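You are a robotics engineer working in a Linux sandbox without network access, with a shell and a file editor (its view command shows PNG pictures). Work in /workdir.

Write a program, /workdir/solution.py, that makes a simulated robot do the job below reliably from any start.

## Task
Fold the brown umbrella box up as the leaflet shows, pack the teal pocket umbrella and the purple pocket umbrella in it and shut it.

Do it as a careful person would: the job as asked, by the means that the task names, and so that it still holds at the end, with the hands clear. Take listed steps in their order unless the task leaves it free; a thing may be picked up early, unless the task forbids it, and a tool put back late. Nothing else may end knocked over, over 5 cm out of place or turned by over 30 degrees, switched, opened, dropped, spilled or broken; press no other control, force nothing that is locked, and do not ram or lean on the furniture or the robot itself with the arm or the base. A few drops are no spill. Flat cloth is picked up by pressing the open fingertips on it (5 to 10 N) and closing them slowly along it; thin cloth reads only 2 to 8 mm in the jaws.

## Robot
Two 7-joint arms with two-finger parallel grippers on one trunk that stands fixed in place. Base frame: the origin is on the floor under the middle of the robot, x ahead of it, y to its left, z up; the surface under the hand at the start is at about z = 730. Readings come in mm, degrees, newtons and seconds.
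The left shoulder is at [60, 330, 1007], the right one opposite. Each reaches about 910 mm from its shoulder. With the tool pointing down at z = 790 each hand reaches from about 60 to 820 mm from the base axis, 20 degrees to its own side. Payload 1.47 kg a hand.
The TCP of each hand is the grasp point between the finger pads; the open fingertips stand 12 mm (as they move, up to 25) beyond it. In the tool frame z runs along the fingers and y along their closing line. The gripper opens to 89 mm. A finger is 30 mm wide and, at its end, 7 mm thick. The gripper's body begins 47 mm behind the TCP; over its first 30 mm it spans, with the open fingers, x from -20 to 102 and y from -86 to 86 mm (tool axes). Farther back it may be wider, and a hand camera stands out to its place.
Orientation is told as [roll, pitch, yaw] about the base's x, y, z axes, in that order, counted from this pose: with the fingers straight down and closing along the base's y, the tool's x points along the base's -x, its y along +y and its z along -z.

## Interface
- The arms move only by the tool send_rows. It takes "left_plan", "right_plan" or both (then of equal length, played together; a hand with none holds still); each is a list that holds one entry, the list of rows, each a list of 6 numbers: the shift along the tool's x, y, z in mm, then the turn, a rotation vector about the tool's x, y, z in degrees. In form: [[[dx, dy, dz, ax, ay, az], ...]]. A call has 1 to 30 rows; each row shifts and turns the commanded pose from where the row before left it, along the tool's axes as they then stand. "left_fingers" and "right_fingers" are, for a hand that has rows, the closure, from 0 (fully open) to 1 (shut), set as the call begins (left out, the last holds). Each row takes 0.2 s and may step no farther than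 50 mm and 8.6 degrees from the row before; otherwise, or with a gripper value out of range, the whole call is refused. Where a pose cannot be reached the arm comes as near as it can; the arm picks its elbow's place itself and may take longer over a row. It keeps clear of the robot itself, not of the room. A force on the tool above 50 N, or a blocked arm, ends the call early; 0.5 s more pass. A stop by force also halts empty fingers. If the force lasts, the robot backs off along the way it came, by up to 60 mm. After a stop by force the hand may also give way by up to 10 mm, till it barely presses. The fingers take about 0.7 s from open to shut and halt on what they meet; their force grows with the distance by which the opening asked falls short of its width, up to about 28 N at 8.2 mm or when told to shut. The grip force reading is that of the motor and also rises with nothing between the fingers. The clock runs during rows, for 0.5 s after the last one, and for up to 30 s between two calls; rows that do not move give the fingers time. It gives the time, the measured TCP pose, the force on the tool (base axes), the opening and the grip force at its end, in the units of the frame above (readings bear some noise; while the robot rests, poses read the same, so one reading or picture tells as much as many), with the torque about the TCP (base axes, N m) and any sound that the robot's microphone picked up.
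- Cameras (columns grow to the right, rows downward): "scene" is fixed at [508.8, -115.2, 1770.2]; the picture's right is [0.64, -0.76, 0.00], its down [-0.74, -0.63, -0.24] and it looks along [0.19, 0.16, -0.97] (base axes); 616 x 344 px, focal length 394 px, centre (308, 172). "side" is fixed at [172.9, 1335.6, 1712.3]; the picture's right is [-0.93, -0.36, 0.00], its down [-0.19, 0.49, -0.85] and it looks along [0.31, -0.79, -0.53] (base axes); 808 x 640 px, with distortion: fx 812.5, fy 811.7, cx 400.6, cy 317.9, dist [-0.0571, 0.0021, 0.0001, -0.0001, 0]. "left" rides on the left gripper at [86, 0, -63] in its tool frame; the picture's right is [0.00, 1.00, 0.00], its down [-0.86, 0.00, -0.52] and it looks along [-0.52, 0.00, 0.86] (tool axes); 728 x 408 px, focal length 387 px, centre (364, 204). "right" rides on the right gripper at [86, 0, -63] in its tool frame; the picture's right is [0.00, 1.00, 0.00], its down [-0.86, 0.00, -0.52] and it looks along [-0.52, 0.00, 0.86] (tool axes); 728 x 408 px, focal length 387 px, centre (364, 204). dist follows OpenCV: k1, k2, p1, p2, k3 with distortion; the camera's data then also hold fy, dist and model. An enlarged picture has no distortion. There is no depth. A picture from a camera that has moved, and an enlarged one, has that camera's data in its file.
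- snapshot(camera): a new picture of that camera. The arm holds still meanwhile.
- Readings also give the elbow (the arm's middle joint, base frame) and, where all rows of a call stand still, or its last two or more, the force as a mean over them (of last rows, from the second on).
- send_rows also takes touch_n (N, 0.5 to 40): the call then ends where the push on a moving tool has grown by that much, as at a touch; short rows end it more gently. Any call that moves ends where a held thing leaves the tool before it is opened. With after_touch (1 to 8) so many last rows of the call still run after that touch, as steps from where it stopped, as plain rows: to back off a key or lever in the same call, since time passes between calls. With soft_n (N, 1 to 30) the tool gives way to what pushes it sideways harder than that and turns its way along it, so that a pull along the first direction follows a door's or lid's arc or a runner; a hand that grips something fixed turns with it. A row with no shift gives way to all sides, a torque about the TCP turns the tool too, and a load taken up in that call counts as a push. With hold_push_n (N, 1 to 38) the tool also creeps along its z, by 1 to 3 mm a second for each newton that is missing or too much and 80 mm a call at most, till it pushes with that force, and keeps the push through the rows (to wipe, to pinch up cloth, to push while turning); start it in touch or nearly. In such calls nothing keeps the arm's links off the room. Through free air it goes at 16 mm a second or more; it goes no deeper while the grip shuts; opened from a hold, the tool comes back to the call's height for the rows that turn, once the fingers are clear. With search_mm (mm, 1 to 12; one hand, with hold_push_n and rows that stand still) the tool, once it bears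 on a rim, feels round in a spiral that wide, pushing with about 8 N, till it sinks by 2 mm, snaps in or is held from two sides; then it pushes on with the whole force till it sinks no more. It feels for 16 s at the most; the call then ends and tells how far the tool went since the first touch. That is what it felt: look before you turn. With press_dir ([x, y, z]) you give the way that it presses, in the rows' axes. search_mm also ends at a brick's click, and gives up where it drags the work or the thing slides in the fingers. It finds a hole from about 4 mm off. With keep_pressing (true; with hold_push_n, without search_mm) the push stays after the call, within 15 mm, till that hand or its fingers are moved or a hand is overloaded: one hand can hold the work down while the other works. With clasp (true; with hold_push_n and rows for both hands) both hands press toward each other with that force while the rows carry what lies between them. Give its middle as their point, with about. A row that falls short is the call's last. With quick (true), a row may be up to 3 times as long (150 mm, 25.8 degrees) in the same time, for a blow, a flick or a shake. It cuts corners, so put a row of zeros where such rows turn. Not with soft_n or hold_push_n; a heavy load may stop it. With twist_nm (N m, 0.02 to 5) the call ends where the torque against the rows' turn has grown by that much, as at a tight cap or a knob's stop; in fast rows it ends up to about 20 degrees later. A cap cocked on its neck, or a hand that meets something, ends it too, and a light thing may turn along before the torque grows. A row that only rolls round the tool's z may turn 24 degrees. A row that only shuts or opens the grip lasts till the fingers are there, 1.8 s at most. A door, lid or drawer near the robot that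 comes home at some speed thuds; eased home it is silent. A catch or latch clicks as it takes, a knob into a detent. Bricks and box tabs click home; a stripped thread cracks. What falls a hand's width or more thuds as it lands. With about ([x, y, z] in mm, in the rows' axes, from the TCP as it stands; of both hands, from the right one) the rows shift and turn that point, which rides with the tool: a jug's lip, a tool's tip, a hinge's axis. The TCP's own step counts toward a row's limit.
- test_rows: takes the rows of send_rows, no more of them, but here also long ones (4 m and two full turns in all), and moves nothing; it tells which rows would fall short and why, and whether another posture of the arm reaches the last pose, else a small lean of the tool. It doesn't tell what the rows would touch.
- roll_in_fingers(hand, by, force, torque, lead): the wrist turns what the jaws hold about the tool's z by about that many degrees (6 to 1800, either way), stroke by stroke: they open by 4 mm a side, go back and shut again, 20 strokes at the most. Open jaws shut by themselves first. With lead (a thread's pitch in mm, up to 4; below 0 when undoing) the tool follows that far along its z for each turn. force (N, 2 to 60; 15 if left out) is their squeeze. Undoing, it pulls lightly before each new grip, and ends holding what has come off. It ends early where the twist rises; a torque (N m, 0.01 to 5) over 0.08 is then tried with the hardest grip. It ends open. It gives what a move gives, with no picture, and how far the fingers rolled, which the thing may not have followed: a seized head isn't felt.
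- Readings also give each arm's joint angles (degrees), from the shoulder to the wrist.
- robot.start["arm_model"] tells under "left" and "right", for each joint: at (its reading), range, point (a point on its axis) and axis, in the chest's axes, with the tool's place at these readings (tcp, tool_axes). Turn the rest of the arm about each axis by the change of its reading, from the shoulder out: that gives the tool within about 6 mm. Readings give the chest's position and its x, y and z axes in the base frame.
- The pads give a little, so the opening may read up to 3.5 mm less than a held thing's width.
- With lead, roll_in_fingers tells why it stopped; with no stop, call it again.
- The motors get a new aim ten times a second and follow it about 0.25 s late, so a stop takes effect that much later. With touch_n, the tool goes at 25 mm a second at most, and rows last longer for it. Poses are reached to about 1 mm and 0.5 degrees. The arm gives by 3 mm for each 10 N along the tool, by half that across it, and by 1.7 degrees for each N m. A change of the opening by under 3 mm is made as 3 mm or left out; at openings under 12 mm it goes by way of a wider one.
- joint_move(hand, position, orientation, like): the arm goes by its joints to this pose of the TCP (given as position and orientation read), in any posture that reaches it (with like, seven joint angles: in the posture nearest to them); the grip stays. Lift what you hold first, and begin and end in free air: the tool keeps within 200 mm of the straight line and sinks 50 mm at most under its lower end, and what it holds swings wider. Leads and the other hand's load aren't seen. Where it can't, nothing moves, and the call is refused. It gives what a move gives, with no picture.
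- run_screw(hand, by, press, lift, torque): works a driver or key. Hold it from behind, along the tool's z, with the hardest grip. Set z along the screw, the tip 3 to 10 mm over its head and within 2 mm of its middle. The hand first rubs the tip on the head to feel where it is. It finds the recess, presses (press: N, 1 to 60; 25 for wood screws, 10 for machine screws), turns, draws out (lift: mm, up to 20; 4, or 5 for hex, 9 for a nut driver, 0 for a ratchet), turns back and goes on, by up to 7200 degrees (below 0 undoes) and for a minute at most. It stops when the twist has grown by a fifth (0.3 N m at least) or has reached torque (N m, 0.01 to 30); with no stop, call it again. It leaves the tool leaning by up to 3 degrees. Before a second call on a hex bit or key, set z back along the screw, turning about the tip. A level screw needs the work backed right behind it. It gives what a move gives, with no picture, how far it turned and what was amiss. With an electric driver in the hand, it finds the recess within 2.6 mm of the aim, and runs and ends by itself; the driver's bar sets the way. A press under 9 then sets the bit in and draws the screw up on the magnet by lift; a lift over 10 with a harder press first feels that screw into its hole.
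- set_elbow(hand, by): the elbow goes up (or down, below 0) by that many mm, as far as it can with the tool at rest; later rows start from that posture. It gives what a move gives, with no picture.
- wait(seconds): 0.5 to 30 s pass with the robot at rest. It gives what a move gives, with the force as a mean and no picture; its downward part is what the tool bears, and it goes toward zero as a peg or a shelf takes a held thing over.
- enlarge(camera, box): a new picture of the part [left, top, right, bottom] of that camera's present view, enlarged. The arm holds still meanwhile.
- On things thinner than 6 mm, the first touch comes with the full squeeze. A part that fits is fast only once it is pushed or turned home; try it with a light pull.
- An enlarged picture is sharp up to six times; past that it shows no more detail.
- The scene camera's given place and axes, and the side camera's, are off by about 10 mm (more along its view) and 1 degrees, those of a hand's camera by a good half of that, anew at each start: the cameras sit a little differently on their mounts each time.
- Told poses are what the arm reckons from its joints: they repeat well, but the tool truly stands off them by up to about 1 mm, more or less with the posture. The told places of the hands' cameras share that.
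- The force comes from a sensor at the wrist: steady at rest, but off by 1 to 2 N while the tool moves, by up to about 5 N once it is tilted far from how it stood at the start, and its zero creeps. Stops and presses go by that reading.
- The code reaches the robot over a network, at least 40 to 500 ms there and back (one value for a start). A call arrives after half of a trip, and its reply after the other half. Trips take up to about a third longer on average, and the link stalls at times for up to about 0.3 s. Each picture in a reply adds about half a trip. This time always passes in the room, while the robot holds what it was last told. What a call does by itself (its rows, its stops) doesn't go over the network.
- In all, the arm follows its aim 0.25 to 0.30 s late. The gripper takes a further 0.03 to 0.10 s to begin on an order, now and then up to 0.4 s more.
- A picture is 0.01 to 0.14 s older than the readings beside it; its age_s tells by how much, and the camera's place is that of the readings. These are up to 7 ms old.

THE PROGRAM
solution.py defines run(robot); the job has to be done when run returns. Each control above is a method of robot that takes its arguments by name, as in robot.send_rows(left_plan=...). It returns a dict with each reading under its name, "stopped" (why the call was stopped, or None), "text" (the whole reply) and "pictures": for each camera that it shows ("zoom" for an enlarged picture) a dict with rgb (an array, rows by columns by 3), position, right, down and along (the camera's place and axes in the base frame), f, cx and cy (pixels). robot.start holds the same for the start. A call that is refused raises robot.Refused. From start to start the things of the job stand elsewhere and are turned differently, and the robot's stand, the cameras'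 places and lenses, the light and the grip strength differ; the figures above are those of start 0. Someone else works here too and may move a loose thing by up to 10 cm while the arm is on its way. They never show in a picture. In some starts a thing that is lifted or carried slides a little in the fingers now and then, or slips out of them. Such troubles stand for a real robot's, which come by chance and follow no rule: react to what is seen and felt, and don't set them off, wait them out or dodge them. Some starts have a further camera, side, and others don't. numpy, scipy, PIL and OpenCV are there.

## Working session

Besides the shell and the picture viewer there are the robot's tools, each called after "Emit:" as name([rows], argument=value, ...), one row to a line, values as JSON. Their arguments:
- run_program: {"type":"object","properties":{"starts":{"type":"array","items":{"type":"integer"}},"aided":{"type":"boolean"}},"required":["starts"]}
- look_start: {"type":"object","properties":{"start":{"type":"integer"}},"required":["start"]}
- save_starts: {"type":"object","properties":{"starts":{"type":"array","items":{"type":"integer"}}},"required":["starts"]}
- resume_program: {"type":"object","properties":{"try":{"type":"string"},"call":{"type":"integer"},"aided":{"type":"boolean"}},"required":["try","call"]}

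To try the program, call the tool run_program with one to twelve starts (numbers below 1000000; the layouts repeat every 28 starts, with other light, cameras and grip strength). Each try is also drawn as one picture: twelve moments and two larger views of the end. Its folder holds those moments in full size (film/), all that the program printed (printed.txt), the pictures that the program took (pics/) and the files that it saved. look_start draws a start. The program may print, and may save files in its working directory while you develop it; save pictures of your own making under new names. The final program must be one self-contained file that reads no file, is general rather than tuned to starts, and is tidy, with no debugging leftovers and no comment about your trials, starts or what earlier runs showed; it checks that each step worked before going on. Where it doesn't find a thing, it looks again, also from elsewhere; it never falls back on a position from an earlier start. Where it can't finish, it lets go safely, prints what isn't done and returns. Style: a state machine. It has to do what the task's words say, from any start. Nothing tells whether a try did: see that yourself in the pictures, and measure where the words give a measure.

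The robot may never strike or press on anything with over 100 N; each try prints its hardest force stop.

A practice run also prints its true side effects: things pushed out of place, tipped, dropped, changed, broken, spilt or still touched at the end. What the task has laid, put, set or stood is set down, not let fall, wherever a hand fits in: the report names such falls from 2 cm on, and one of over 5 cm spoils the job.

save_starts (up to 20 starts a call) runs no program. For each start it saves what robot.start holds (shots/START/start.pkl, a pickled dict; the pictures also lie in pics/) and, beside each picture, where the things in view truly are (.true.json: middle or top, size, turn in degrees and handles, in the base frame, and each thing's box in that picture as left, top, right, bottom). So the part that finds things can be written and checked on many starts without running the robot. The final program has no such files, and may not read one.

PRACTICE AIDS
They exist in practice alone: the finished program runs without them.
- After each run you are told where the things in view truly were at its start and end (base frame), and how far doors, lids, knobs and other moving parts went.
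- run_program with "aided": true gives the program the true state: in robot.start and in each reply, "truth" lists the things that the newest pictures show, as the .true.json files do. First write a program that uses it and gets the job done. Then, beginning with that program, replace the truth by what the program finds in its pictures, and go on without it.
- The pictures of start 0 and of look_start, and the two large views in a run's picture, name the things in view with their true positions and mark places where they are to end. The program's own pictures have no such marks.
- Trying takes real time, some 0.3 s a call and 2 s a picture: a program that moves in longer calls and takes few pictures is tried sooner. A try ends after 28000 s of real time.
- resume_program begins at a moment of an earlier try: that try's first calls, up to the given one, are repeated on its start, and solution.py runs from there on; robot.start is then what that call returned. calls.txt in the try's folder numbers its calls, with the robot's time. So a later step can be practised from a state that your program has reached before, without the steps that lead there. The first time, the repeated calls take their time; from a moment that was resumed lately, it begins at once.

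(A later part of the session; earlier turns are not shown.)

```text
truly, at the end (base frame, mm): brown umbrella box middle [472.0, -90.0, 731.0], turned 0.0 degrees; teal pocket umbrella middle [472.0, -54.0, 747.0], turned -90.0 degrees; brown umbrella box inside top [473.0, -88.0, 733.0], turned 0.0 degrees; brown umbrella box wall top middle [472.0, -153.0, 775.0], turned to 86.7 degrees (shut 90.0, open 0.0); brown umbrella box lid flap middle [472.0, -145.0, 756.0], turned to 86.0 degrees (shut 90.0, open 0.0); brown umbrella box front wall middle [472.0, -156.0, 753.0], turned to 89.3 degrees (shut 90.0, open 0.0); brown umbrella box inner wall middle [472.0, -149.0, 754.0], turned to 92.3 degrees (shut 90.0, open 0.0); brown umbrella box lid middle [473.0, -82.0, 774.0], turned to 93.5 degrees (shut 90.0, open 0.0); brown umbrella box left front ear middle [397.0, -152.0, 753.0], turned to 89.5 degrees (shut 90.0, open 0.0); brown umbrella box right front ear middle [547.0, -154.0, 753.0], turned to 89.5 degrees (shut 90.0, open 0.0); brown umbrella box left lid wing middle [375.0, -84.0, 758.0], turned to 87.3 degrees (shut 90.0, open 0.0); brown umbrella box right lid wing middle [570.0, -86.0, 758.0], turned to 87.3 degrees (shut 90.0, open 0.0); brown umbrella box left side middle [371.0, -89.0, 753.0], turned to 89.2 degrees (shut 90.0, open 0.0); brown umbrella box right side middle [574.0, -90.0, 753.0], turned to 89.2 degrees (shut 90.0, open 0.0); brown umbrella box back wall middle [473.0, -22.0, 753.0], turned to 87.1 degrees (shut 90.0, open 0.0); brown umbrella box left back ear middle [396.0, -26.0, 753.0], turned to 89.4 degrees (shut 90.0, open 0.0)
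truly, parts that move: brown umbrella box left side turns from 90 (shut) to 0 (open) degrees: 0 at the start, 0 to 141.2 on the way, 89.2 at the end; brown umbrella box left front ear turns from 90 (shut) to 0 (open) degrees: -0 at the start, -14.3 to 134.9 on the way, 89.5 at the end; brown umbrella box left back ear turns from 90 (shut) to 0 (open) degrees: 0 at the start, -14.3 to 154.8 on the way, 89.4 at the end; brown umbrella box right front ear turns from 90 (shut) to 0 (open) degrees: -0 at the start, -19.6 to 135.1 on the way, 89.5 at the end; brown umbrella box front wall turns from 90 (shut) to 0 (open) degrees: -0 at the start, -0 to 90.7 on the way, 89.3 at the end; brown umbrella box wall top turns from 90 (shut) to 0 (open) degrees: -0 at the start, -0 to 97.7 on the way, 86.7 at the end; brown umbrella box inner wall turns from 90 (shut) to 0 (open) degrees: 0 at the start, 0 to 106.7 on the way, 92.3 at the end; brown umbrella box left lid wing turns from 90 (shut) to 0 (open) degrees: 0 at the start, 0 to 142.8 on the way, 87.3 at the end

start 1003: the program ran to its end; ended at 610 s after 311 calls; force stops 0; side effects: none; picture: runs/039_start1003/film.png
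truly, at the start (base frame, mm): brown umbrella box middle [550.0, -72.0, 731.0], turned -108.0 degrees; teal pocket umbrella middle [537.0, 186.0, 744.0], turned -102.0 degrees; brown umbrella box inside top [552.0, -72.0, 733.0], turned -108.0 degrees; purple pocket umbrella middle [562.0, -351.0, 744.0], turned -77.0 degrees; brown umbrella box right back ear middle [597.0, -215.0, 731.0], turned to 0.0 degrees (shut 90.0, open 0.0); brown umbrella box right side middle [513.0, -189.0, 731.0], turned to 0.0 degrees (shut 90.0, open 0.0); brown umbrella box left front ear middle [501.0, 73.0, 731.0], turned to -0.0 degrees (shut 90.0, open 0.0); brown umbrella box right lid wing middle [682.0, -232.0, 731.0], turned to 0.0 degrees (shut 90.0, open 0.0); brown umbrella box inner wall middle [419.0, -30.0, 731.0], turned to 0.0 degrees (shut 90.0, open 0.0); brown umbrella box left side middle [588.0, 46.0, 731.0], turned to 0.0 degrees (shut 90.0, open 0.0); brown umbrella box right front ear middle [427.0, -162.0, 731.0], turned to -0.0 degrees (shut 90.0, open 0.0); brown umbrella box wall top middle [442.0, -37.0, 731.0], turned to -0.0 degrees (shut 90.0, open 0.0); brown umbrella box back wall middle [634.0, -98.0, 731.0], turned to -0.0 degrees (shut 90.0, open 0.0); brown umbrella box front wall middle [466.0, -45.0, 731.0], turned to -0.0 degrees (shut 90.0, open 0.0); brown umbrella box lid middle [714.0, -123.0, 731.0], turned to -0.0 degrees (shut 90.0, open 0.0); brown umbrella box lid flap middle [789.0, -147.0, 731.0], turned to 0.0 degrees (shut 90.0, open 0.0)
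truly, at the end (base frame, mm): brown umbrella box middle [470.0, 38.0, 731.0], turned 180.0 degrees; teal pocket umbrella middle [470.0, 59.0, 747.0], turned -91.0 degrees; brown umbrella box inside top [470.0, 36.0, 733.0], turned 180.0 degrees; purple pocket umbrella middle [469.0, 1.0, 747.0], turned -90.0 degrees; brown umbrella box wall top middle [470.0, 102.0, 775.0], turned to 85.7 degrees (shut 90.0, open 0.0); brown umbrella box lid flap middle [470.0, 94.0, 757.0], turned to 88.7 degrees (shut 90.0, open 0.0); brown umbrella box front wall middle [470.0, 105.0, 753.0], turned to 89.3 degrees (shut 90.0, open 0.0); brown umbrella box inner wall middle [470.0, 98.0, 754.0], turned to 93.3 degrees (shut 90.0, open 0.0); brown umbrella box lid middle [470.0, 32.0, 774.0], turned to 91.2 degrees (shut 90.0, open 0.0); brown umbrella box left front ear middle [545.0, 101.0, 753.0], turned to 89.5 degrees (shut 90.0, open 0.0); brown umbrella box right front ear middle [396.0, 102.0, 753.0], turned to 89.5 degrees (shut 90.0, open 0.0); brown umbrella box left lid wing middle [568.0, 35.0, 758.0], turned to 87.3 degrees (shut 90.0, open 0.0); brown umbrella box right lid wing middle [372.0, 35.0, 758.0], turned to 87.5 degrees (shut 90.0, open 0.0); brown umbrella box left side middle [572.0, 38.0, 753.0], turned to 89.0 degrees (shut 90.0, open 0.0); brown umbrella box right side middle [368.0, 38.0, 753.0], turned to 89.7 degrees (shut 90.0, open 0.0); brown umbrella box back wall middle [470.0, -29.0, 753.0], turned to 89.1 degrees (shut 90.0, open 0.0)
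truly, parts that move: brown umbrella box right back ear turns from 90 (shut) to 0 (open) degrees: 0 at the start, -13.5 to 152.9 on the way, 85.6 at the end; brown umbrella box right side turns from 90 (shut) to 0 (open) degrees: 0 at the start, 0 to 140.8 on the way, 89.7 at the end; brown umbrella box left front ear turns from 90 (shut) to 0 (open) degrees: -0 at the start, -19.3 to 134.8 on the way, 89.5 at the end; brown umbrella box right lid wing turns from 90 (shut) to 0 (open) degrees: 0 at the start, 0 to 142.1 on the way, 87.5 at the end; brown umbrella box inner wall turns from 90 (shut) to 0 (open) degrees: 0 at the start, 0 to 108.8 on the way, 93.3 at the end; brown umbrella box left side turns from 90 (shut) to 0 (open) degrees: 0 at the start, 0 to 142.9 on the way, 89 at the end; brown umbrella box right front ear turns from 90 (shut) to 0 (open) degrees: -0 at the start, -13.5 to 133.6 on the way, 89.5 at the end; brown umbrella box wall top turns from 90 (shut) to 0 (open) degrees: -0 at the start, -0 to 97.7 on the way, 85.7 at the end

start 1004: the program ran to its end; ended at 695 s after 310 calls; force stops 0; side effects: none; picture: runs/039_start1004/film.png
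truly, at the start (base frame, mm): brown umbrella box middle [566.0, 44.0, 731.0], turned -86.0 degrees; teal pocket umbrella middle [591.0, 294.0, 744.0], turned -114.0 degrees; brown umbrella box inside top [568.0, 44.0, 733.0], turned -86.0 degrees; purple pocket umbrella middle [536.0, -261.0, 744.0], turned -109.0 degrees; brown umbrella box left front ear middle [469.0, 161.0, 731.0], turned to -0.0 degrees (shut 90.0, open 0.0); brown umbrella box left side middle [559.0, 167.0, 731.0], turned to 0.0 degrees (shut 90.0, open 0.0); brown umbrella box right front ear middle [484.0, -84.0, 731.0], turned to -0.0 degrees (shut 90.0, open 0.0); brown umbrella box right side middle [574.0, -79.0, 731.0], turned to 0.0 degrees (shut 90.0, open 0.0); brown umbrella box left back ear middle [646.0, 172.0, 731.0], turned to 0.0 degrees (shut 90.0, open 0.0); brown umbrella box inner wall middle [429.0, 36.0, 731.0], turned to 0.0 degrees (shut 90.0, open 0.0); brown umbrella box wall top middle [454.0, 37.0, 731.0], turned to -0.0 degrees (shut 90.0, open 0.0); brown umbrella box front wall middle [478.0, 39.0, 731.0], turned to -0.0 degrees (shut 90.0, open 0.0); brown umbrella box right back ear middle [662.0, -73.0, 731.0], turned to 0.0 degrees (shut 90.0, open 0.0); brown umbrella box back wall middle [655.0, 50.0, 731.0], turned to -0.0 degrees (shut 90.0, open 0.0); brown umbrella box left lid wing middle [733.0, 168.0, 731.0], turned to 0.0 degrees (shut 90.0, open 0.0); brown umbrella box lid middle [737.0, 55.0, 731.0], turned to -0.0 degrees (shut 90.0, open 0.0)
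truly, at the end (base frame, mm): brown umbrella box middle [471.0, -104.0, 731.0], turned 0.0 degrees; teal pocket umbrella middle [471.0, -68.0, 747.0], turned -91.0 degrees; brown umbrella box inside top [471.0, -102.0, 733.0], turned 0.0 degrees; purple pocket umbrella middle [471.0, -122.0, 747.0], turned -90.0 degrees; brown umbrella box wall top middle [471.0, -167.0, 775.0], turned to 85.3 degrees (shut 90.0, open 0.0); brown umbrella box lid flap middle [471.0, -159.0, 756.0], turned to 86.1 degrees (shut 90.0, open 0.0); brown umbrella box front wall middle [471.0, -171.0, 753.0], turned to 89.3 degrees (shut 90.0, open 0.0); brown umbrella box inner wall middle [471.0, -163.0, 754.0], turned to 93.7 degrees (shut 90.0, open 0.0); brown umbrella box lid middle [471.0, -97.0, 774.0], turned to 93.4 degrees (shut 90.0, open 0.0); brown umbrella box right front ear middle [546.0, -168.0, 753.0], turned to 89.5 degrees (shut 90.0, open 0.0); brown umbrella box left front ear middle [396.0, -167.0, 753.0], turned to 89.5 degrees (shut 90.0, open 0.0); brown umbrella box right lid wing middle [569.0, -100.0, 758.0], turned to 87.4 degrees (shut 90.0, open 0.0); brown umbrella box left lid wing middle [373.0, -99.0, 758.0], turned to 87.3 degrees (shut 90.0, open 0.0); brown umbrella box right side middle [573.0, -104.0, 753.0], turned to 89.3 degrees (shut 90.0, open 0.0); brown umbrella box left side middle [369.0, -103.0, 753.0], turned to 89.2 degrees (shut 90.0, open 0.0); brown umbrella box back wall middle [472.0, -36.0, 753.0], turned to 87.1 degrees (shut 90.0, open 0.0)
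truly, parts that move: brown umbrella box left front ear turns from 90 (shut) to 0 (open) degrees: -0 at the start, -18.9 to 134.5 on the way, 89.5 at the end; brown umbrella box left side turns from 90 (shut) to 0 (open) degrees: 0 at the start, 0 to 142.8 on the way, 89.2 at the end; brown umbrella box right front ear turns from 90 (shut) to 0 (open) degrees: -0 at the start, -17.3 to 135 on the way, 89.5 at the end; brown umbrella box right side turns from 90 (shut) to 0 (open) degrees: 0 at the start, 0 to 142.1 on the way, 89.3 at the end; brown umbrella box left back ear turns from 90 (shut) to 0 (open) degrees: 0 at the start, -18.9 to 154.7 on the way, 84.4 at the end; brown umbrella box inner wall turns from 90 (shut) to 0 (open) degrees: 0 at the start, 0 to 110.9 on the way, 93.7 at the end; brown umbrella box wall top turns from 90 (shut) to 0 (open) degrees: -0 at the start, -0 to 97.9 on the way, 85.3 at the end; brown umbrella box front wall turns from 90 (shut) to 0 (open) degrees: -0 at the start, -0 to 90.6 on the way, 89.3 at the end

start 1005: the program ran to its end; ended at 615 s after 310 calls; force stops 0; side effects: none; picture: runs/039_start1005/film.png
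truly, at the start (base frame, mm): brown umbrella box middle [553.0, 34.0, 731.0], turned -70.0 degrees; teal pocket umbrella middle [587.0, 291.0, 744.0], turned -102.0 degrees; brown umbrella box inside top [554.0, 35.0, 733.0], turned -70.0 degrees; purple pocket umbrella middle [541.0, -250.0, 744.0], turned -117.0 degrees; brown umbrella box left back ear middle [593.0, 180.0, 731.0], turned to 0.0 degrees (shut 90.0, open 0.0); brown umbrella box left side middle [511.0, 150.0, 731.0], turned to 0.0 degrees (shut 90.0, open 0.0); brown umbrella box left lid wing middle [678.0, 200.0, 731.0], turned to 0.0 degrees (shut 90.0, open 0.0); brown umbrella box right front ear middle [510.0, -112.0, 731.0], turned to -0.0 degrees (shut 90.0, open 0.0); brown umbrella box left front ear middle [426.0, 119.0, 731.0], turned to -0.0 degrees (shut 90.0, open 0.0); brown umbrella box inner wall middle [423.0, -12.0, 731.0], turned to 0.0 degrees (shut 90.0, open 0.0); brown umbrella box back wall middle [636.0, 65.0, 731.0], turned to -0.0 degrees (shut 90.0, open 0.0); brown umbrella box wall top middle [446.0, -4.0, 731.0], turned to -0.0 degrees (shut 90.0, open 0.0); brown umbrella box front wall middle [470.0, 4.0, 731.0], turned to -0.0 degrees (shut 90.0, open 0.0); brown umbrella box right side middle [595.0, -81.0, 731.0], turned to 0.0 degrees (shut 90.0, open 0.0); brown umbrella box lid middle [714.0, 93.0, 731.0], turned to -0.0 degrees (shut 90.0, open 0.0); brown umbrella box lid flap middle [787.0, 120.0, 731.0], turned to 0.0 degrees (shut 90.0, open 0.0)
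truly, at the end (base frame, mm): brown umbrella box middle [469.0, -90.0, 731.0], turned -1.0 degrees; teal pocket umbrella middle [469.0, -54.0, 747.0], turned -91.0 degrees; brown umbrella box inside top [469.0, -89.0, 733.0], turned -1.0 degrees; purple pocket umbrella middle [468.0, -109.0, 747.0], turned -91.0 degrees; brown umbrella box wall top middle [468.0, -154.0, 775.0], turned to 86.3 degrees (shut 90.0, open 0.0); brown umbrella box lid flap middle [468.0, -146.0, 756.0], turned to 86.1 degrees (shut 90.0, open 0.0); brown umbrella box front wall middle [468.0, -157.0, 753.0], turned to 89.3 degrees (shut 90.0, open 0.0); brown umbrella box inner wall middle [468.0, -150.0, 754.0], turned to 92.7 degrees (shut 90.0, open 0.0); brown umbrella box lid middle [469.0, -83.0, 774.0], turned to 93.4 degrees (shut 90.0, open 0.0); brown umbrella box right front ear middle [543.0, -154.0, 753.0], turned to 89.5 degrees (shut 90.0, open 0.0); brown umbrella box left front ear middle [393.0, -153.0, 753.0], turned to 89.5 degrees (shut 90.0, open 0.0); brown umbrella box right lid wing middle [566.0, -87.0, 758.0], turned to 87.4 degrees (shut 90.0, open 0.0); brown umbrella box left lid wing middle [371.0, -85.0, 758.0], turned to 87.3 degrees (shut 90.0, open 0.0); brown umbrella box right side middle [570.0, -91.0, 753.0], turned to 89.4 degrees (shut 90.0, open 0.0); brown umbrella box left side middle [367.0, -89.0, 753.0], turned to 89.2 degrees (shut 90.0, open 0.0); brown umbrella box back wall middle [469.0, -23.0, 753.0], turned to 87.1 degrees (shut 90.0, open 0.0)
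truly, parts that move: brown umbrella box left back ear turns from 90 (shut) to 0 (open) degrees: 0 at the start, -17.2 to 155.4 on the way, 84.3 at the end; brown umbrella box left side turns from 90 (shut) to 0 (open) degrees: 0 at the start, 0 to 142.2 on the way, 89.2 at the end; brown umbrella box left lid wing turns from 90 (shut) to 0 (open) degrees: 0 at the start, 0 to 143.3 on the way, 87.3 at the end; brown umbrella box right front ear turns from 90 (shut) to 0 (open) degrees: -0 at the start, -16.7 to 134.9 on the way, 89.5 at the end; brown umbrella box left front ear turns from 90 (shut) to 0 (open) degrees: -0 at the start, -17.3 to 135.6 on the way, 89.5 at the end; brown umbrella box inner wall turns from 90 (shut) to 0 (open) degrees: 0 at the start, 0 to 107.6 on the way, 92.7 at the end; brown umbrella box back wall turns from 90 (shut) to 0 (open) degrees: -0 at the start, -0.3 to 90.6 on the way, 87.1 at the end; brown umbrella box wall top turns from 90 (shut) to 0 (open) degrees: -0 at the start, -0 to 97.6 on the way, 86.3 at the end

start 1006: the program ran to its end; ended at 665 s after 309 calls; force stops 0; side effects: none; picture: runs/039_start1006/film.png
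truly, at the start (base frame, mm): brown umbrella box middle [485.0, 7.0, 731.0], turned -62.0 degrees; teal pocket umbrella middle [521.0, 294.0, 744.0], turned -92.0 degrees; brown umbrella box inside top [486.0, 8.0, 733.0], turned -62.0 degrees; purple pocket umbrella middle [510.0, -277.0, 744.0], turned -75.0 degrees; brown umbrella box right front ear middle [462.0, -144.0, 731.0], turned to -0.0 degrees (shut 90.0, open 0.0); brown umbrella box right side middle [542.0, -102.0, 731.0], turned to 0.0 degrees (shut 90.0, open 0.0); brown umbrella box left side middle [428.0, 116.0, 731.0], turned to 0.0 degrees (shut 90.0, open 0.0); brown umbrella box left back ear middle [506.0, 157.0, 731.0], turned to 0.0 degrees (shut 90.0, open 0.0); brown umbrella box right back ear middle [620.0, -61.0, 731.0], turned to 0.0 degrees (shut 90.0, open 0.0); brown umbrella box wall top middle [385.0, -45.0, 731.0], turned to -0.0 degrees (shut 90.0, open 0.0); brown umbrella box front wall middle [407.0, -34.0, 731.0], turned to -0.0 degrees (shut 90.0, open 0.0); brown umbrella box inner wall middle [363.0, -57.0, 731.0], turned to 0.0 degrees (shut 90.0, open 0.0); brown umbrella box left front ear middle [348.0, 74.0, 731.0], turned to -0.0 degrees (shut 90.0, open 0.0); brown umbrella box left lid wing middle [587.0, 188.0, 731.0], turned to 0.0 degrees (shut 90.0, open 0.0); brown umbrella box back wall middle [563.0, 48.0, 731.0], turned to -0.0 degrees (shut 90.0, open 0.0); brown umbrella box lid middle [637.0, 87.0, 731.0], turned to -0.0 degrees (shut 90.0, open 0.0)
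truly, at the end (base frame, mm): brown umbrella box middle [421.0, -118.0, 731.0], turned 1.0 degrees; teal pocket umbrella middle [420.0, -82.0, 747.0], turned -90.0 degrees; brown umbrella box inside top [421.0, -116.0, 733.0], turned 1.0 degrees; purple pocket umbrella middle [420.0, -138.0, 747.0], turned -90.0 degrees; brown umbrella box wall top middle [421.0, -181.0, 775.0], turned to 85.7 degrees (shut 90.0, open 0.0); brown umbrella box lid flap middle [421.0, -173.0, 756.0], turned to 86.1 degrees (shut 90.0, open 0.0); brown umbrella box front wall middle [421.0, -185.0, 753.0], turned to 89.3 degrees (shut 90.0, open 0.0); brown umbrella box inner wall middle [421.0, -177.0, 754.0], turned to 93.3 degrees (shut 90.0, open 0.0); brown umbrella box lid middle [421.0, -111.0, 774.0], turned to 93.3 degrees (shut 90.0, open 0.0); brown umbrella box right front ear middle [496.0, -180.0, 753.0], turned to 89.5 degrees (shut 90.0, open 0.0); brown umbrella box left front ear middle [347.0, -182.0, 753.0], turned to 89.5 degrees (shut 90.0, open 0.0); brown umbrella box right lid wing middle [519.0, -112.0, 758.0], turned to 87.4 degrees (shut 90.0, open 0.0); brown umbrella box left lid wing middle [323.0, -114.0, 758.0], turned to 87.3 degrees (shut 90.0, open 0.0); brown umbrella box right side middle [523.0, -117.0, 753.0], turned to 89.3 degrees (shut 90.0, open 0.0); brown umbrella box left side middle [319.0, -119.0, 753.0], turned to 89.2 degrees (shut 90.0, open 0.0); brown umbrella box back wall middle [420.0, -50.0, 753.0], turned to 87.0 degrees (shut 90.0, open 0.0)
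truly, parts that move: brown umbrella box right front ear turns from 90 (shut) to 0 (open) degrees: -0 at the start, -21.4 to 135.7 on the way, 89.5 at the end; brown umbrella box right side turns from 90 (shut) to 0 (open) degrees: 0 at the start, 0 to 143.7 on the way, 89.3 at the end; brown umbrella box left side turns from 90 (shut) to 0 (open) degrees: 0 at the start, 0 to 141.3 on the way, 89.2 at the end; brown umbrella box left back ear turns from 90 (shut) to 0 (open) degrees: 0 at the start, -14.5 to 154.8 on the way, 89.7 at the end; brown umbrella box right back ear turns from 90 (shut) to 0 (open) degrees: 0 at the start, -21.3 to 155.8 on the way, 84.9 at the end; brown umbrella box wall top turns from 90 (shut) to 0 (open) degrees: -0 at the start, -0 to 97.1 on the way, 85.7 at the end; brown umbrella box front wall turns from 90 (shut) to 0 (open) degrees: -0 at the start, -0 to 90.6 on the way, 89.3 at the end; brown umbrella box inner wall turns from 90 (shut) to 0 (open) degrees: 0 at the start, 0 to 110.1 on the way, 93.3 at the end

start 1007: the program ran to its end; ended at 709 s after 309 calls; force stops 0; side effects: none; picture: runs/039_start1007/film.png
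truly, at the start (base frame, mm): brown umbrella box middle [537.0, -13.0, 731.0], turned -109.0 degrees; teal pocket umbrella middle [572.0, 240.0, 744.0], turned -113.0 degrees; brown umbrella box inside top [539.0, -14.0, 733.0], turned -109.0 degrees; purple pocket umbrella middle [568.0, -307.0, 744.0], turned -120.0 degrees; brown umbrella box left front ear middle [492.0, 133.0, 731.0], turned to -0.0 degrees (shut 90.0, open 0.0); brown umbrella box inner wall middle [407.0, 32.0, 731.0], turned to 0.0 degrees (shut 90.0, open 0.0); brown umbrella box wall top middle [430.0, 24.0, 731.0], turned to -0.0 degrees (shut 90.0, open 0.0); brown umbrella box front wall middle [454.0, 16.0, 731.0], turned to -0.0 degrees (shut 90.0, open 0.0); brown umbrella box left side middle [578.0, 103.0, 731.0], turned to 0.0 degrees (shut 90.0, open 0.0); brown umbrella box right side middle [497.0, -129.0, 731.0], turned to 0.0 degrees (shut 90.0, open 0.0); brown umbrella box right front ear middle [412.0, -100.0, 731.0], turned to -0.0 degrees (shut 90.0, open 0.0); brown umbrella box right back ear middle [580.0, -158.0, 731.0], turned to 0.0 degrees (shut 90.0, open 0.0); brown umbrella box left back ear middle [660.0, 74.0, 731.0], turned to 0.0 degrees (shut 90.0, open 0.0); brown umbrella box back wall middle [621.0, -42.0, 731.0], turned to -0.0 degrees (shut 90.0, open 0.0); brown umbrella box right lid wing middle [665.0, -177.0, 731.0], turned to 0.0 degrees (shut 90.0, open 0.0); brown umbrella box left lid wing middle [739.0, 37.0, 731.0], turned to 0.0 degrees (shut 90.0, open 0.0)
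truly, at the end (base frame, mm): brown umbrella box middle [472.0, 84.0, 731.0], turned -180.0 degrees; teal pocket umbrella middle [471.0, 105.0, 747.0], turned -90.0 degrees; brown umbrella box inside top [472.0, 83.0, 733.0], turned -180.0 degrees; purple pocket umbrella middle [470.0, 48.0, 747.0], turned -90.0 degrees; brown umbrella box wall top middle [472.0, 148.0, 775.0], turned to 85.3 degrees (shut 90.0, open 0.0); brown umbrella box front wall middle [472.0, 151.0, 753.0], turned to 89.3 degrees (shut 90.0, open 0.0); brown umbrella box inner wall middle [472.0, 144.0, 754.0], turned to 93.7 degrees (shut 90.0, open 0.0); brown umbrella box lid flap middle [472.0, 140.0, 755.0], turned to 85.6 degrees (shut 90.0, open 0.0); brown umbrella box lid middle [472.0, 77.0, 773.0], turned to 94.0 degrees (shut 90.0, open 0.0); brown umbrella box left front ear middle [546.0, 148.0, 753.0], turned to 89.5 degrees (shut 90.0, open 0.0); brown umbrella box right front ear middle [397.0, 148.0, 753.0], turned to 89.5 degrees (shut 90.0, open 0.0); brown umbrella box left lid wing middle [570.0, 80.0, 757.0], turned to 87.4 degrees (shut 90.0, open 0.0); brown umbrella box right lid wing middle [374.0, 79.0, 757.0], turned to 87.4 degrees (shut 90.0, open 0.0); brown umbrella box left side middle [574.0, 85.0, 753.0], turned to 89.3 degrees (shut 90.0, open 0.0); brown umbrella box right side middle [370.0, 84.0, 753.0], turned to 89.3 degrees (shut 90.0, open 0.0); brown umbrella box back wall middle [472.0, 17.0, 753.0], turned to 87.1 degrees (shut 90.0, open 0.0)
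truly, parts that move: brown umbrella box left front ear turns from 90 (shut) to 0 (open) degrees: -0 at the start, -13.4 to 134.4 on the way, 89.5 at the end; brown umbrella box inner wall turns from 90 (shut) to 0 (open) degrees: 0 at the start, 0 to 108.7 on the way, 93.7 at the end; brown umbrella box wall top turns from 90 (shut) to 0 (open) degrees: -0 at the start, -0 to 97.7 on the way, 85.3 at the end; brown umbrella box front wall turns from 90 (shut) to 0 (open) degrees: -0 at the start, -0 to 90.7 on the way, 89.3 at the end; brown umbrella box left side turns from 90 (shut) to 0 (open) degrees: 0 at the start, 0 to 140.8 on the way, 89.3 at the end; brown umbrella box right side turns from 90 (shut) to 0 (open) degrees: 0 at the start, 0 to 142.3 on the way, 89.3 at the end; brown umbrella box right front ear turns from 90 (shut) to 0 (open) degrees: -0 at the start, -17.8 to 134.5 on the way, 89.5 at the end; brown umbrella box right back ear turns from 90 (shut) to 0 (open) degrees: 0 at the start, -17.7 to 154.9 on the way, 85 at the end

start 1008: the program ran to its end; ended at 660 s after 309 calls; force stops 0; side effects: none; picture: runs/039_start1008/film.png
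truly, at the start (base frame, mm): brown umbrella box middle [607.0, -7.0, 731.0], turned -61.0 degrees; teal pocket umbrella middle [596.0, 279.0, 744.0], turned -105.0 degrees; brown umbrella box inside top [608.0, -6.0, 733.0], turned -61.0 degrees; purple pocket umbrella middle [606.0, -276.0, 744.0], turned -72.0 degrees; brown umbrella box inner wall middle [487.0, -74.0, 731.0], turned to 0.0 degrees (shut 90.0, open 0.0); brown umbrella box wall top middle [508.0, -62.0, 731.0], turned to -0.0 degrees (shut 90.0, open 0.0); brown umbrella box front wall middle [530.0, -50.0, 731.0], turned to -0.0 degrees (shut 90.0, open 0.0); brown umbrella box right front ear middle [588.0, -158.0, 731.0], turned to -0.0 degrees (shut 90.0, open 0.0); brown umbrella box left front ear middle [468.0, 57.0, 731.0], turned to -0.0 degrees (shut 90.0, open 0.0); brown umbrella box left side middle [546.0, 101.0, 731.0], turned to 0.0 degrees (shut 90.0, open 0.0); brown umbrella box left back ear middle [623.0, 143.0, 731.0], turned to 0.0 degrees (shut 90.0, open 0.0); brown umbrella box right side middle [667.0, -114.0, 731.0], turned to 0.0 degrees (shut 90.0, open 0.0); brown umbrella box left lid wing middle [703.0, 177.0, 731.0], turned to 0.0 degrees (shut 90.0, open 0.0); brown umbrella box back wall middle [684.0, 37.0, 731.0], turned to -0.0 degrees (shut 90.0, open 0.0); brown umbrella box right back ear middle [743.0, -71.0, 731.0], turned to 0.0 degrees (shut 90.0, open 0.0)
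truly, at the end (base frame, mm): brown umbrella box middle [521.0, -115.0, 731.0], turned 1.0 degrees; teal pocket umbrella middle [521.0, -78.0, 747.0], turned -90.0 degrees; brown umbrella box inside top [521.0, -113.0, 733.0], turned 1.0 degrees; purple pocket umbrella middle [520.0, -136.0, 747.0], turned -89.0 degrees; brown umbrella box wall top middle [521.0, -178.0, 775.0], turned to 84.1 degrees (shut 90.0, open 0.0); brown umbrella box lid flap middle [521.0, -170.0, 756.0], turned to 87.1 degrees (shut 90.0, open 0.0); brown umbrella box front wall middle [521.0, -181.0, 753.0], turned to 89.3 degrees (shut 90.0, open 0.0); brown umbrella box inner wall middle [521.0, -174.0, 754.0], turned to 94.9 degrees (shut 90.0, open 0.0); brown umbrella box lid middle [521.0, -108.0, 774.0], turned to 92.6 degrees (shut 90.0, open 0.0); brown umbrella box right front ear middle [596.0, -177.0, 753.0], turned to 89.5 degrees (shut 90.0, open 0.0); brown umbrella box left front ear middle [447.0, -179.0, 753.0], turned to 89.5 degrees (shut 90.0, open 0.0); brown umbrella box right lid wing middle [618.0, -110.0, 758.0], turned to 87.4 degrees (shut 90.0, open 0.0); brown umbrella box left lid wing middle [423.0, -111.0, 758.0], turned to 87.3 degrees (shut 90.0, open 0.0); brown umbrella box right side middle [622.0, -114.0, 753.0], turned to 89.5 degrees (shut 90.0, open 0.0); brown umbrella box left side middle [419.0, -116.0, 753.0], turned to 89.1 degrees (shut 90.0, open 0.0); brown umbrella box back wall middle [520.0, -47.0, 753.0], turned to 87.8 degrees (shut 90.0, open 0.0)
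truly, parts that move: brown umbrella box inner wall turns from 90 (shut) to 0 (open) degrees: 0 at the start, 0 to 108.4 on the way, 94.9 at the end; brown umbrella box wall top turns from 90 (shut) to 0 (open) degrees: -0 at the start, -0 to 96.6 on the way, 84.1 at the end; brown umbrella box front wall turns from 90 (shut) to 0 (open) degrees: -0 at the start, -0 to 90.7 on the way, 89.3 at the end; brown umbrella box right front ear turns from 90 (shut) to 0 (open) degrees: -0 at the start, -14.2 to 134.9 on the way, 89.5 at the end; brown umbrella box left front ear turns from 90 (shut) to 0 (open) degrees: -0 at the start, -13.4 to 133.2 on the way, 89.5 at the end; brown umbrella box left side turns from 90 (shut) to 0 (open) degrees: 0 at the start, 0 to 140.8 on the way, 89.1 at the end; brown umbrella box left back ear turns from 90 (shut) to 0 (open) degrees: 0 at the start, -13.4 to 154.1 on the way, 84.2 at the end; brown umbrella box right side turns from 90 (shut) to 0 (open) degrees: 0 at the start, 0 to 141.1 on the way, 89.5 at the end

start 1009: the program ran to its end; ended at 625 s after 309 calls; force stops 0; side effects: none; picture: runs/039_start1009/film.png
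truly, at the start (base frame, mm): brown umbrella box middle [536.0, 41.0, 731.0], turned -108.0 degrees; teal pocket umbrella middle [580.0, 268.0, 744.0], turned -100.0 degrees; brown umbrella box inside top [537.0, 41.0, 733.0], turned -108.0 degrees; purple pocket umbrella middle [552.0, -279.0, 744.0], turned -99.0 degrees; brown umbrella box left front ear middle [489.0, 186.0, 731.0], turned to -0.0 degrees (shut 90.0, open 0.0); brown umbrella box right side middle [497.0, -76.0, 731.0], turned to 0.0 degrees (shut 90.0, open 0.0); brown umbrella box right front ear middle [411.0, -47.0, 731.0], turned to -0.0 degrees (shut 90.0, open 0.0); brown umbrella box inner wall middle [405.0, 85.0, 731.0], turned to 0.0 degrees (shut 90.0, open 0.0); brown umbrella box wall top middle [428.0, 77.0, 731.0], turned to -0.0 degrees (shut 90.0, open 0.0); brown umbrella box front wall middle [452.0, 69.0, 731.0], turned to -0.0 degrees (shut 90.0, open 0.0); brown umbrella box right back ear middle [580.0, -103.0, 731.0], turned to 0.0 degrees (shut 90.0, open 0.0); brown umbrella box left side middle [574.0, 158.0, 731.0], turned to 0.0 degrees (shut 90.0, open 0.0); brown umbrella box right lid wing middle [665.0, -121.0, 731.0], turned to 0.0 degrees (shut 90.0, open 0.0); brown umbrella box left back ear middle [658.0, 130.0, 731.0], turned to 0.0 degrees (shut 90.0, open 0.0); brown umbrella box back wall middle [619.0, 13.0, 731.0], turned to -0.0 degrees (shut 90.0, open 0.0); brown umbrella box lid middle [698.0, -13.0, 731.0], turned to -0.0 degrees (shut 90.0, open 0.0)
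truly, at the end (base frame, mm): brown umbrella box middle [471.0, -117.0, 731.0], turned 0.0 degrees; teal pocket umbrella middle [468.0, -81.0, 747.0], turned -90.0 degrees; brown umbrella box inside top [471.0, -115.0, 733.0], turned 0.0 degrees; purple pocket umbrella middle [471.0, -136.0, 747.0], turned -90.0 degrees; brown umbrella box wall top middle [471.0, -180.0, 775.0], turned to 84.4 degrees (shut 90.0, open 0.0); brown umbrella box lid flap middle [471.0, -172.0, 756.0], turned to 86.2 degrees (shut 90.0, open 0.0); brown umbrella box front wall middle [471.0, -184.0, 753.0], turned to 89.3 degrees (shut 90.0, open 0.0); brown umbrella box inner wall middle [471.0, -176.0, 754.0], turned to 94.6 degrees (shut 90.0, open 0.0); brown umbrella box lid middle [471.0, -110.0, 774.0], turned to 93.3 degrees (shut 90.0, open 0.0); brown umbrella box left front ear middle [396.0, -180.0, 753.0], turned to 89.5 degrees (shut 90.0, open 0.0); brown umbrella box right front ear middle [546.0, -180.0, 753.0], turned to 89.5 degrees (shut 90.0, open 0.0); brown umbrella box left lid wing middle [373.0, -112.0, 758.0], turned to 87.3 degrees (shut 90.0, open 0.0); brown umbrella box right lid wing middle [569.0, -112.0, 758.0], turned to 87.3 degrees (shut 90.0, open 0.0); brown umbrella box left side middle [369.0, -116.0, 753.0], turned to 89.2 degrees (shut 90.0, open 0.0); brown umbrella box right side middle [573.0, -117.0, 753.0], turned to 89.2 degrees (shut 90.0, open 0.0); brown umbrella box back wall middle [471.0, -49.0, 753.0], turned to 87.1 degrees (shut 90.0, open 0.0)
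truly, parts that move: brown umbrella box left front ear turns from 90 (shut) to 0 (open) degrees: -0 at the start, -16.9 to 133.8 on the way, 89.5 at the end; brown umbrella box right side turns from 90 (shut) to 0 (open) degrees: 0 at the start, 0 to 142.7 on the way, 89.2 at the end; brown umbrella box right front ear turns from 90 (shut) to 0 (open) degrees: -0 at the start, -18.9 to 134.4 on the way, 89.5 at the end; brown umbrella box inner wall turns from 90 (shut) to 0 (open) degrees: 0 at the start, 0 to 109.3 on the way, 94.6 at the end; brown umbrella box wall top turns from 90 (shut) to 0 (open) degrees: -0 at the start, -0 to 97.6 on the way, 84.4 at the end; brown umbrella box front wall turns from 90 (shut) to 0 (open) degrees: -0 at the start, -0 to 90.7 on the way, 89.3 at the end; brown umbrella box right back ear turns from 90 (shut) to 0 (open) degrees: 0 at the start, -18.8 to 154.8 on the way, 84.9 at the end; brown umbrella box left side turns from 90 (shut) to 0 (open) degrees: 0 at the start, 0 to 142 on the way, 89.2 at the end

start 1010: the program ran to its end; ended at 647 s after 310 calls; force stops 0; side effects: none; picture: runs/039_start1010/film.png
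truly, at the start (base frame, mm): brown umbrella box middle [540.0, -34.0, 731.0], turned -108.0 degrees; teal pocket umbrella middle [586.0, 241.0, 744.0], turned -103.0 degrees; brown umbrella box inside top [541.0, -35.0, 733.0], turned -108.0 degrees; purple pocket umbrella middle [554.0, -289.0, 744.0], turned -111.0 degrees; brown umbrella box left front ear middle [492.0, 111.0, 731.0], turned to -0.0 degrees (shut 90.0, open 0.0); brown umbrella box left side middle [578.0, 83.0, 731.0], turned to 0.0 degrees (shut 90.0, open 0.0); brown umbrella box inner wall middle [409.0, 8.0, 731.0], turned to 0.0 degrees (shut 90.0, open 0.0); brown umbrella box wall top middle [432.0, 1.0, 731.0], turned to -0.0 degrees (shut 90.0, open 0.0); brown umbrella box front wall middle [456.0, -7.0, 731.0], turned to -0.0 degrees (shut 90.0, open 0.0); brown umbrella box left back ear middle [661.0, 56.0, 731.0], turned to 0.0 degrees (shut 90.0, open 0.0); brown umbrella box right front ear middle [416.0, -123.0, 731.0], turned to -0.0 degrees (shut 90.0, open 0.0); brown umbrella box right side middle [502.0, -151.0, 731.0], turned to 0.0 degrees (shut 90.0, open 0.0); brown umbrella box right back ear middle [585.0, -178.0, 731.0], turned to 0.0 degrees (shut 90.0, open 0.0); brown umbrella box back wall middle [624.0, -62.0, 731.0], turned to -0.0 degrees (shut 90.0, open 0.0); brown umbrella box left lid wing middle [740.0, 19.0, 731.0], turned to 0.0 degrees (shut 90.0, open 0.0); brown umbrella box right lid wing middle [670.0, -195.0, 731.0], turned to 0.0 degrees (shut 90.0, open 0.0)
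truly, at the end (base frame, mm): brown umbrella box middle [471.0, 91.0, 731.0], turned -180.0 degrees; teal pocket umbrella middle [470.0, 113.0, 747.0], turned -90.0 degrees; brown umbrella box inside top [471.0, 90.0, 733.0], turned -180.0 degrees; purple pocket umbrella middle [471.0, 53.0, 747.0], turned -90.0 degrees; brown umbrella box wall top middle [471.0, 155.0, 775.0], turned to 84.5 degrees (shut 90.0, open 0.0); brown umbrella box front wall middle [471.0, 158.0, 753.0], turned to 89.3 degrees (shut 90.0, open 0.0); brown umbrella box inner wall middle [471.0, 151.0, 754.0], turned to 94.5 degrees (shut 90.0, open 0.0); brown umbrella box lid flap middle [471.0, 147.0, 755.0], turned to 85.7 degrees (shut 90.0, open 0.0); brown umbrella box lid middle [471.0, 84.0, 773.0], turned to 93.8 degrees (shut 90.0, open 0.0); brown umbrella box left front ear middle [545.0, 155.0, 753.0], turned to 89.5 degrees (shut 90.0, open 0.0); brown umbrella box right front ear middle [396.0, 154.0, 753.0], turned to 89.5 degrees (shut 90.0, open 0.0); brown umbrella box left lid wing middle [569.0, 87.0, 757.0], turned to 87.4 degrees (shut 90.0, open 0.0); brown umbrella box right lid wing middle [373.0, 86.0, 757.0], turned to 87.4 degrees (shut 90.0, open 0.0); brown umbrella box left side middle [573.0, 92.0, 753.0], turned to 89.3 degrees (shut 90.0, open 0.0); brown umbrella box right side middle [369.0, 91.0, 753.0], turned to 89.3 degrees (shut 90.0, open 0.0); brown umbrella box back wall middle [471.0, 24.0, 753.0], turned to 87.1 degrees (shut 90.0, open 0.0)
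truly, parts that move: brown umbrella box left front ear turns from 90 (shut) to 0 (open) degrees: -0 at the start, -18.7 to 133.6 on the way, 89.5 at the end; brown umbrella box left side turns from 90 (shut) to 0 (open) degrees: 0 at the start, 0 to 142.7 on the way, 89.3 at the end; brown umbrella box inner wall turns from 90 (shut) to 0 (open) degrees: 0 at the start, 0 to 111.2 on the way, 94.5 at the end; brown umbrella box wall top turns from 90 (shut) to 0 (open) degrees: -0 at the start, -0 to 97.6 on the way, 84.5 at the end; brown umbrella box front wall turns from 90 (shut) to 0 (open) degrees: -0 at the start, -0 to 90.6 on the way, 89.3 at the end; brown umbrella box left back ear turns from 90 (shut) to 0 (open) degrees: 0 at the start, -18.7 to 154.6 on the way, 84 at the end; brown umbrella box right front ear turns from 90 (shut) to 0 (open) degrees: -0 at the start, -17.4 to 134.3 on the way, 89.5 at the end; brown umbrella box right side turns from 90 (shut) to 0 (open) degrees: 0 at the start, 0 to 142.2 on the way, 89.3 at the end

start 1011: the program ran to its end; ended at 755 s after 361 calls; force stops 0; side effects: none; picture: runs/039_start1011/film.png
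truly, at the start (base frame, mm): brown umbrella box middle [583.0, -110.0, 731.0], turned -54.0 degrees; teal pocket umbrella middle [597.0, 174.0, 744.0], turned -89.0 degrees; brown umbrella box inside top [584.0, -109.0, 733.0], turned -54.0 degrees; purple pocket umbrella middle [608.0, -343.0, 744.0], turned -53.0 degrees; brown umbrella box inner wall middle [471.0, -190.0, 731.0], turned to 0.0 degrees (shut 90.0, open 0.0); brown umbrella box wall top middle [491.0, -176.0, 731.0], turned to -0.0 degrees (shut 90.0, open 0.0); brown umbrella box right front ear middle [581.0, -262.0, 731.0], turned to -0.0 degrees (shut 90.0, open 0.0); brown umbrella box front wall middle [511.0, -161.0, 731.0], turned to -0.0 degrees (shut 90.0, open 0.0); brown umbrella box left front ear middle [438.0, -62.0, 731.0], turned to -0.0 degrees (shut 90.0, open 0.0); brown umbrella box left side middle [511.0, -10.0, 731.0], turned to 0.0 degrees (shut 90.0, open 0.0); brown umbrella box right side middle [655.0, -210.0, 731.0], turned to 0.0 degrees (shut 90.0, open 0.0); brown umbrella box left back ear middle [583.0, 41.0, 731.0], turned to 0.0 degrees (shut 90.0, open 0.0); brown umbrella box right back ear middle [726.0, -159.0, 731.0], turned to 0.0 degrees (shut 90.0, open 0.0); brown umbrella box back wall middle [655.0, -59.0, 731.0], turned to -0.0 degrees (shut 90.0, open 0.0); brown umbrella box left lid wing middle [659.0, 83.0, 731.0], turned to 0.0 degrees (shut 90.0, open 0.0)
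truly, at the end (base frame, mm): brown umbrella box middle [520.0, 53.0, 731.0], turned 180.0 degrees; teal pocket umbrella middle [520.0, 78.0, 747.0], turned -92.0 degrees; brown umbrella box inside top [520.0, 52.0, 733.0], turned 180.0 degrees; purple pocket umbrella middle [519.0, 17.0, 747.0], turned -90.0 degrees; brown umbrella box lid flap middle [519.0, -128.0, 861.0], turned to 67.9 degrees (shut 90.0, open 0.0); brown umbrella box wall top middle [520.0, 117.0, 775.0], turned to 85.0 degrees (shut 90.0, open 0.0); brown umbrella box lid middle [519.0, -90.0, 802.0], turned to 4.7 degrees (shut 90.0, open 0.0); brown umbrella box front wall middle [520.0, 120.0, 753.0], turned to 89.3 degrees (shut 90.0, open 0.0); brown umbrella box inner wall middle [520.0, 113.0, 754.0], turned to 94.0 degrees (shut 90.0, open 0.0); brown umbrella box right lid wing middle [421.0, -81.0, 815.0], turned to 84.4 degrees (shut 90.0, open 0.0); brown umbrella box left front ear middle [595.0, 116.0, 754.0], turned to 89.5 degrees (shut 90.0, open 0.0); brown umbrella box left lid wing middle [618.0, -82.0, 815.0], turned to 85.1 degrees (shut 90.0, open 0.0); brown umbrella box right front ear middle [446.0, 117.0, 753.0], turned to 89.5 degrees (shut 90.0, open 0.0); brown umbrella box left side middle [622.0, 53.0, 753.0], turned to 88.8 degrees (shut 90.0, open 0.0); brown umbrella box right side middle [418.0, 54.0, 753.0], turned to 89.8 degrees (shut 90.0, open 0.0); brown umbrella box back wall middle [520.0, -30.0, 745.0], turned to 39.7 degrees (shut 90.0, open 0.0)
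truly, parts that move: brown umbrella box inner wall turns from 90 (shut) to 0 (open) degrees: 0 at the start, 0 to 110.2 on the way, 94 at the end; brown umbrella box wall top turns from 90 (shut) to 0 (open) degrees: -0 at the start, -0 to 97.7 on the way, 85 at the end; brown umbrella box right front ear turns from 90 (shut) to 0 (open) degrees: -0 at the start, -18.6 to 135 on the way, 89.5 at the end; brown umbrella box front wall turns from 90 (shut) to 0 (open) degrees: -0 at the start, -0 to 90.6 on the way, 89.3 at the end; brown umbrella box left front ear turns from 90 (shut) to 0 (open) degrees: -0 at the start, -13.9 to 134.4 on the way, 89.5 at the end; brown umbrella box left side turns from 90 (shut) to 0 (open) degrees: 0 at the start, 0 to 141 on the way, 88.8 at the end; brown umbrella box right side turns from 90 (shut) to 0 (open) degrees: 0 at the start, 0 to 142.6 on the way, 89.8 at the end; brown umbrella box left back ear turns from 90 (shut) to 0 (open) degrees: 0 at the start, -13.9 to 152.9 on the way, 84.2 at the end
pack: a finger met something on its way down
pack: a finger met something on its way down
pack: a finger met something on its way down
pack: a finger met something on its way down
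pack: a finger met something on its way down
Gave up at the step "pack". Not done: packing the purple umbrella, shutting the box.
```

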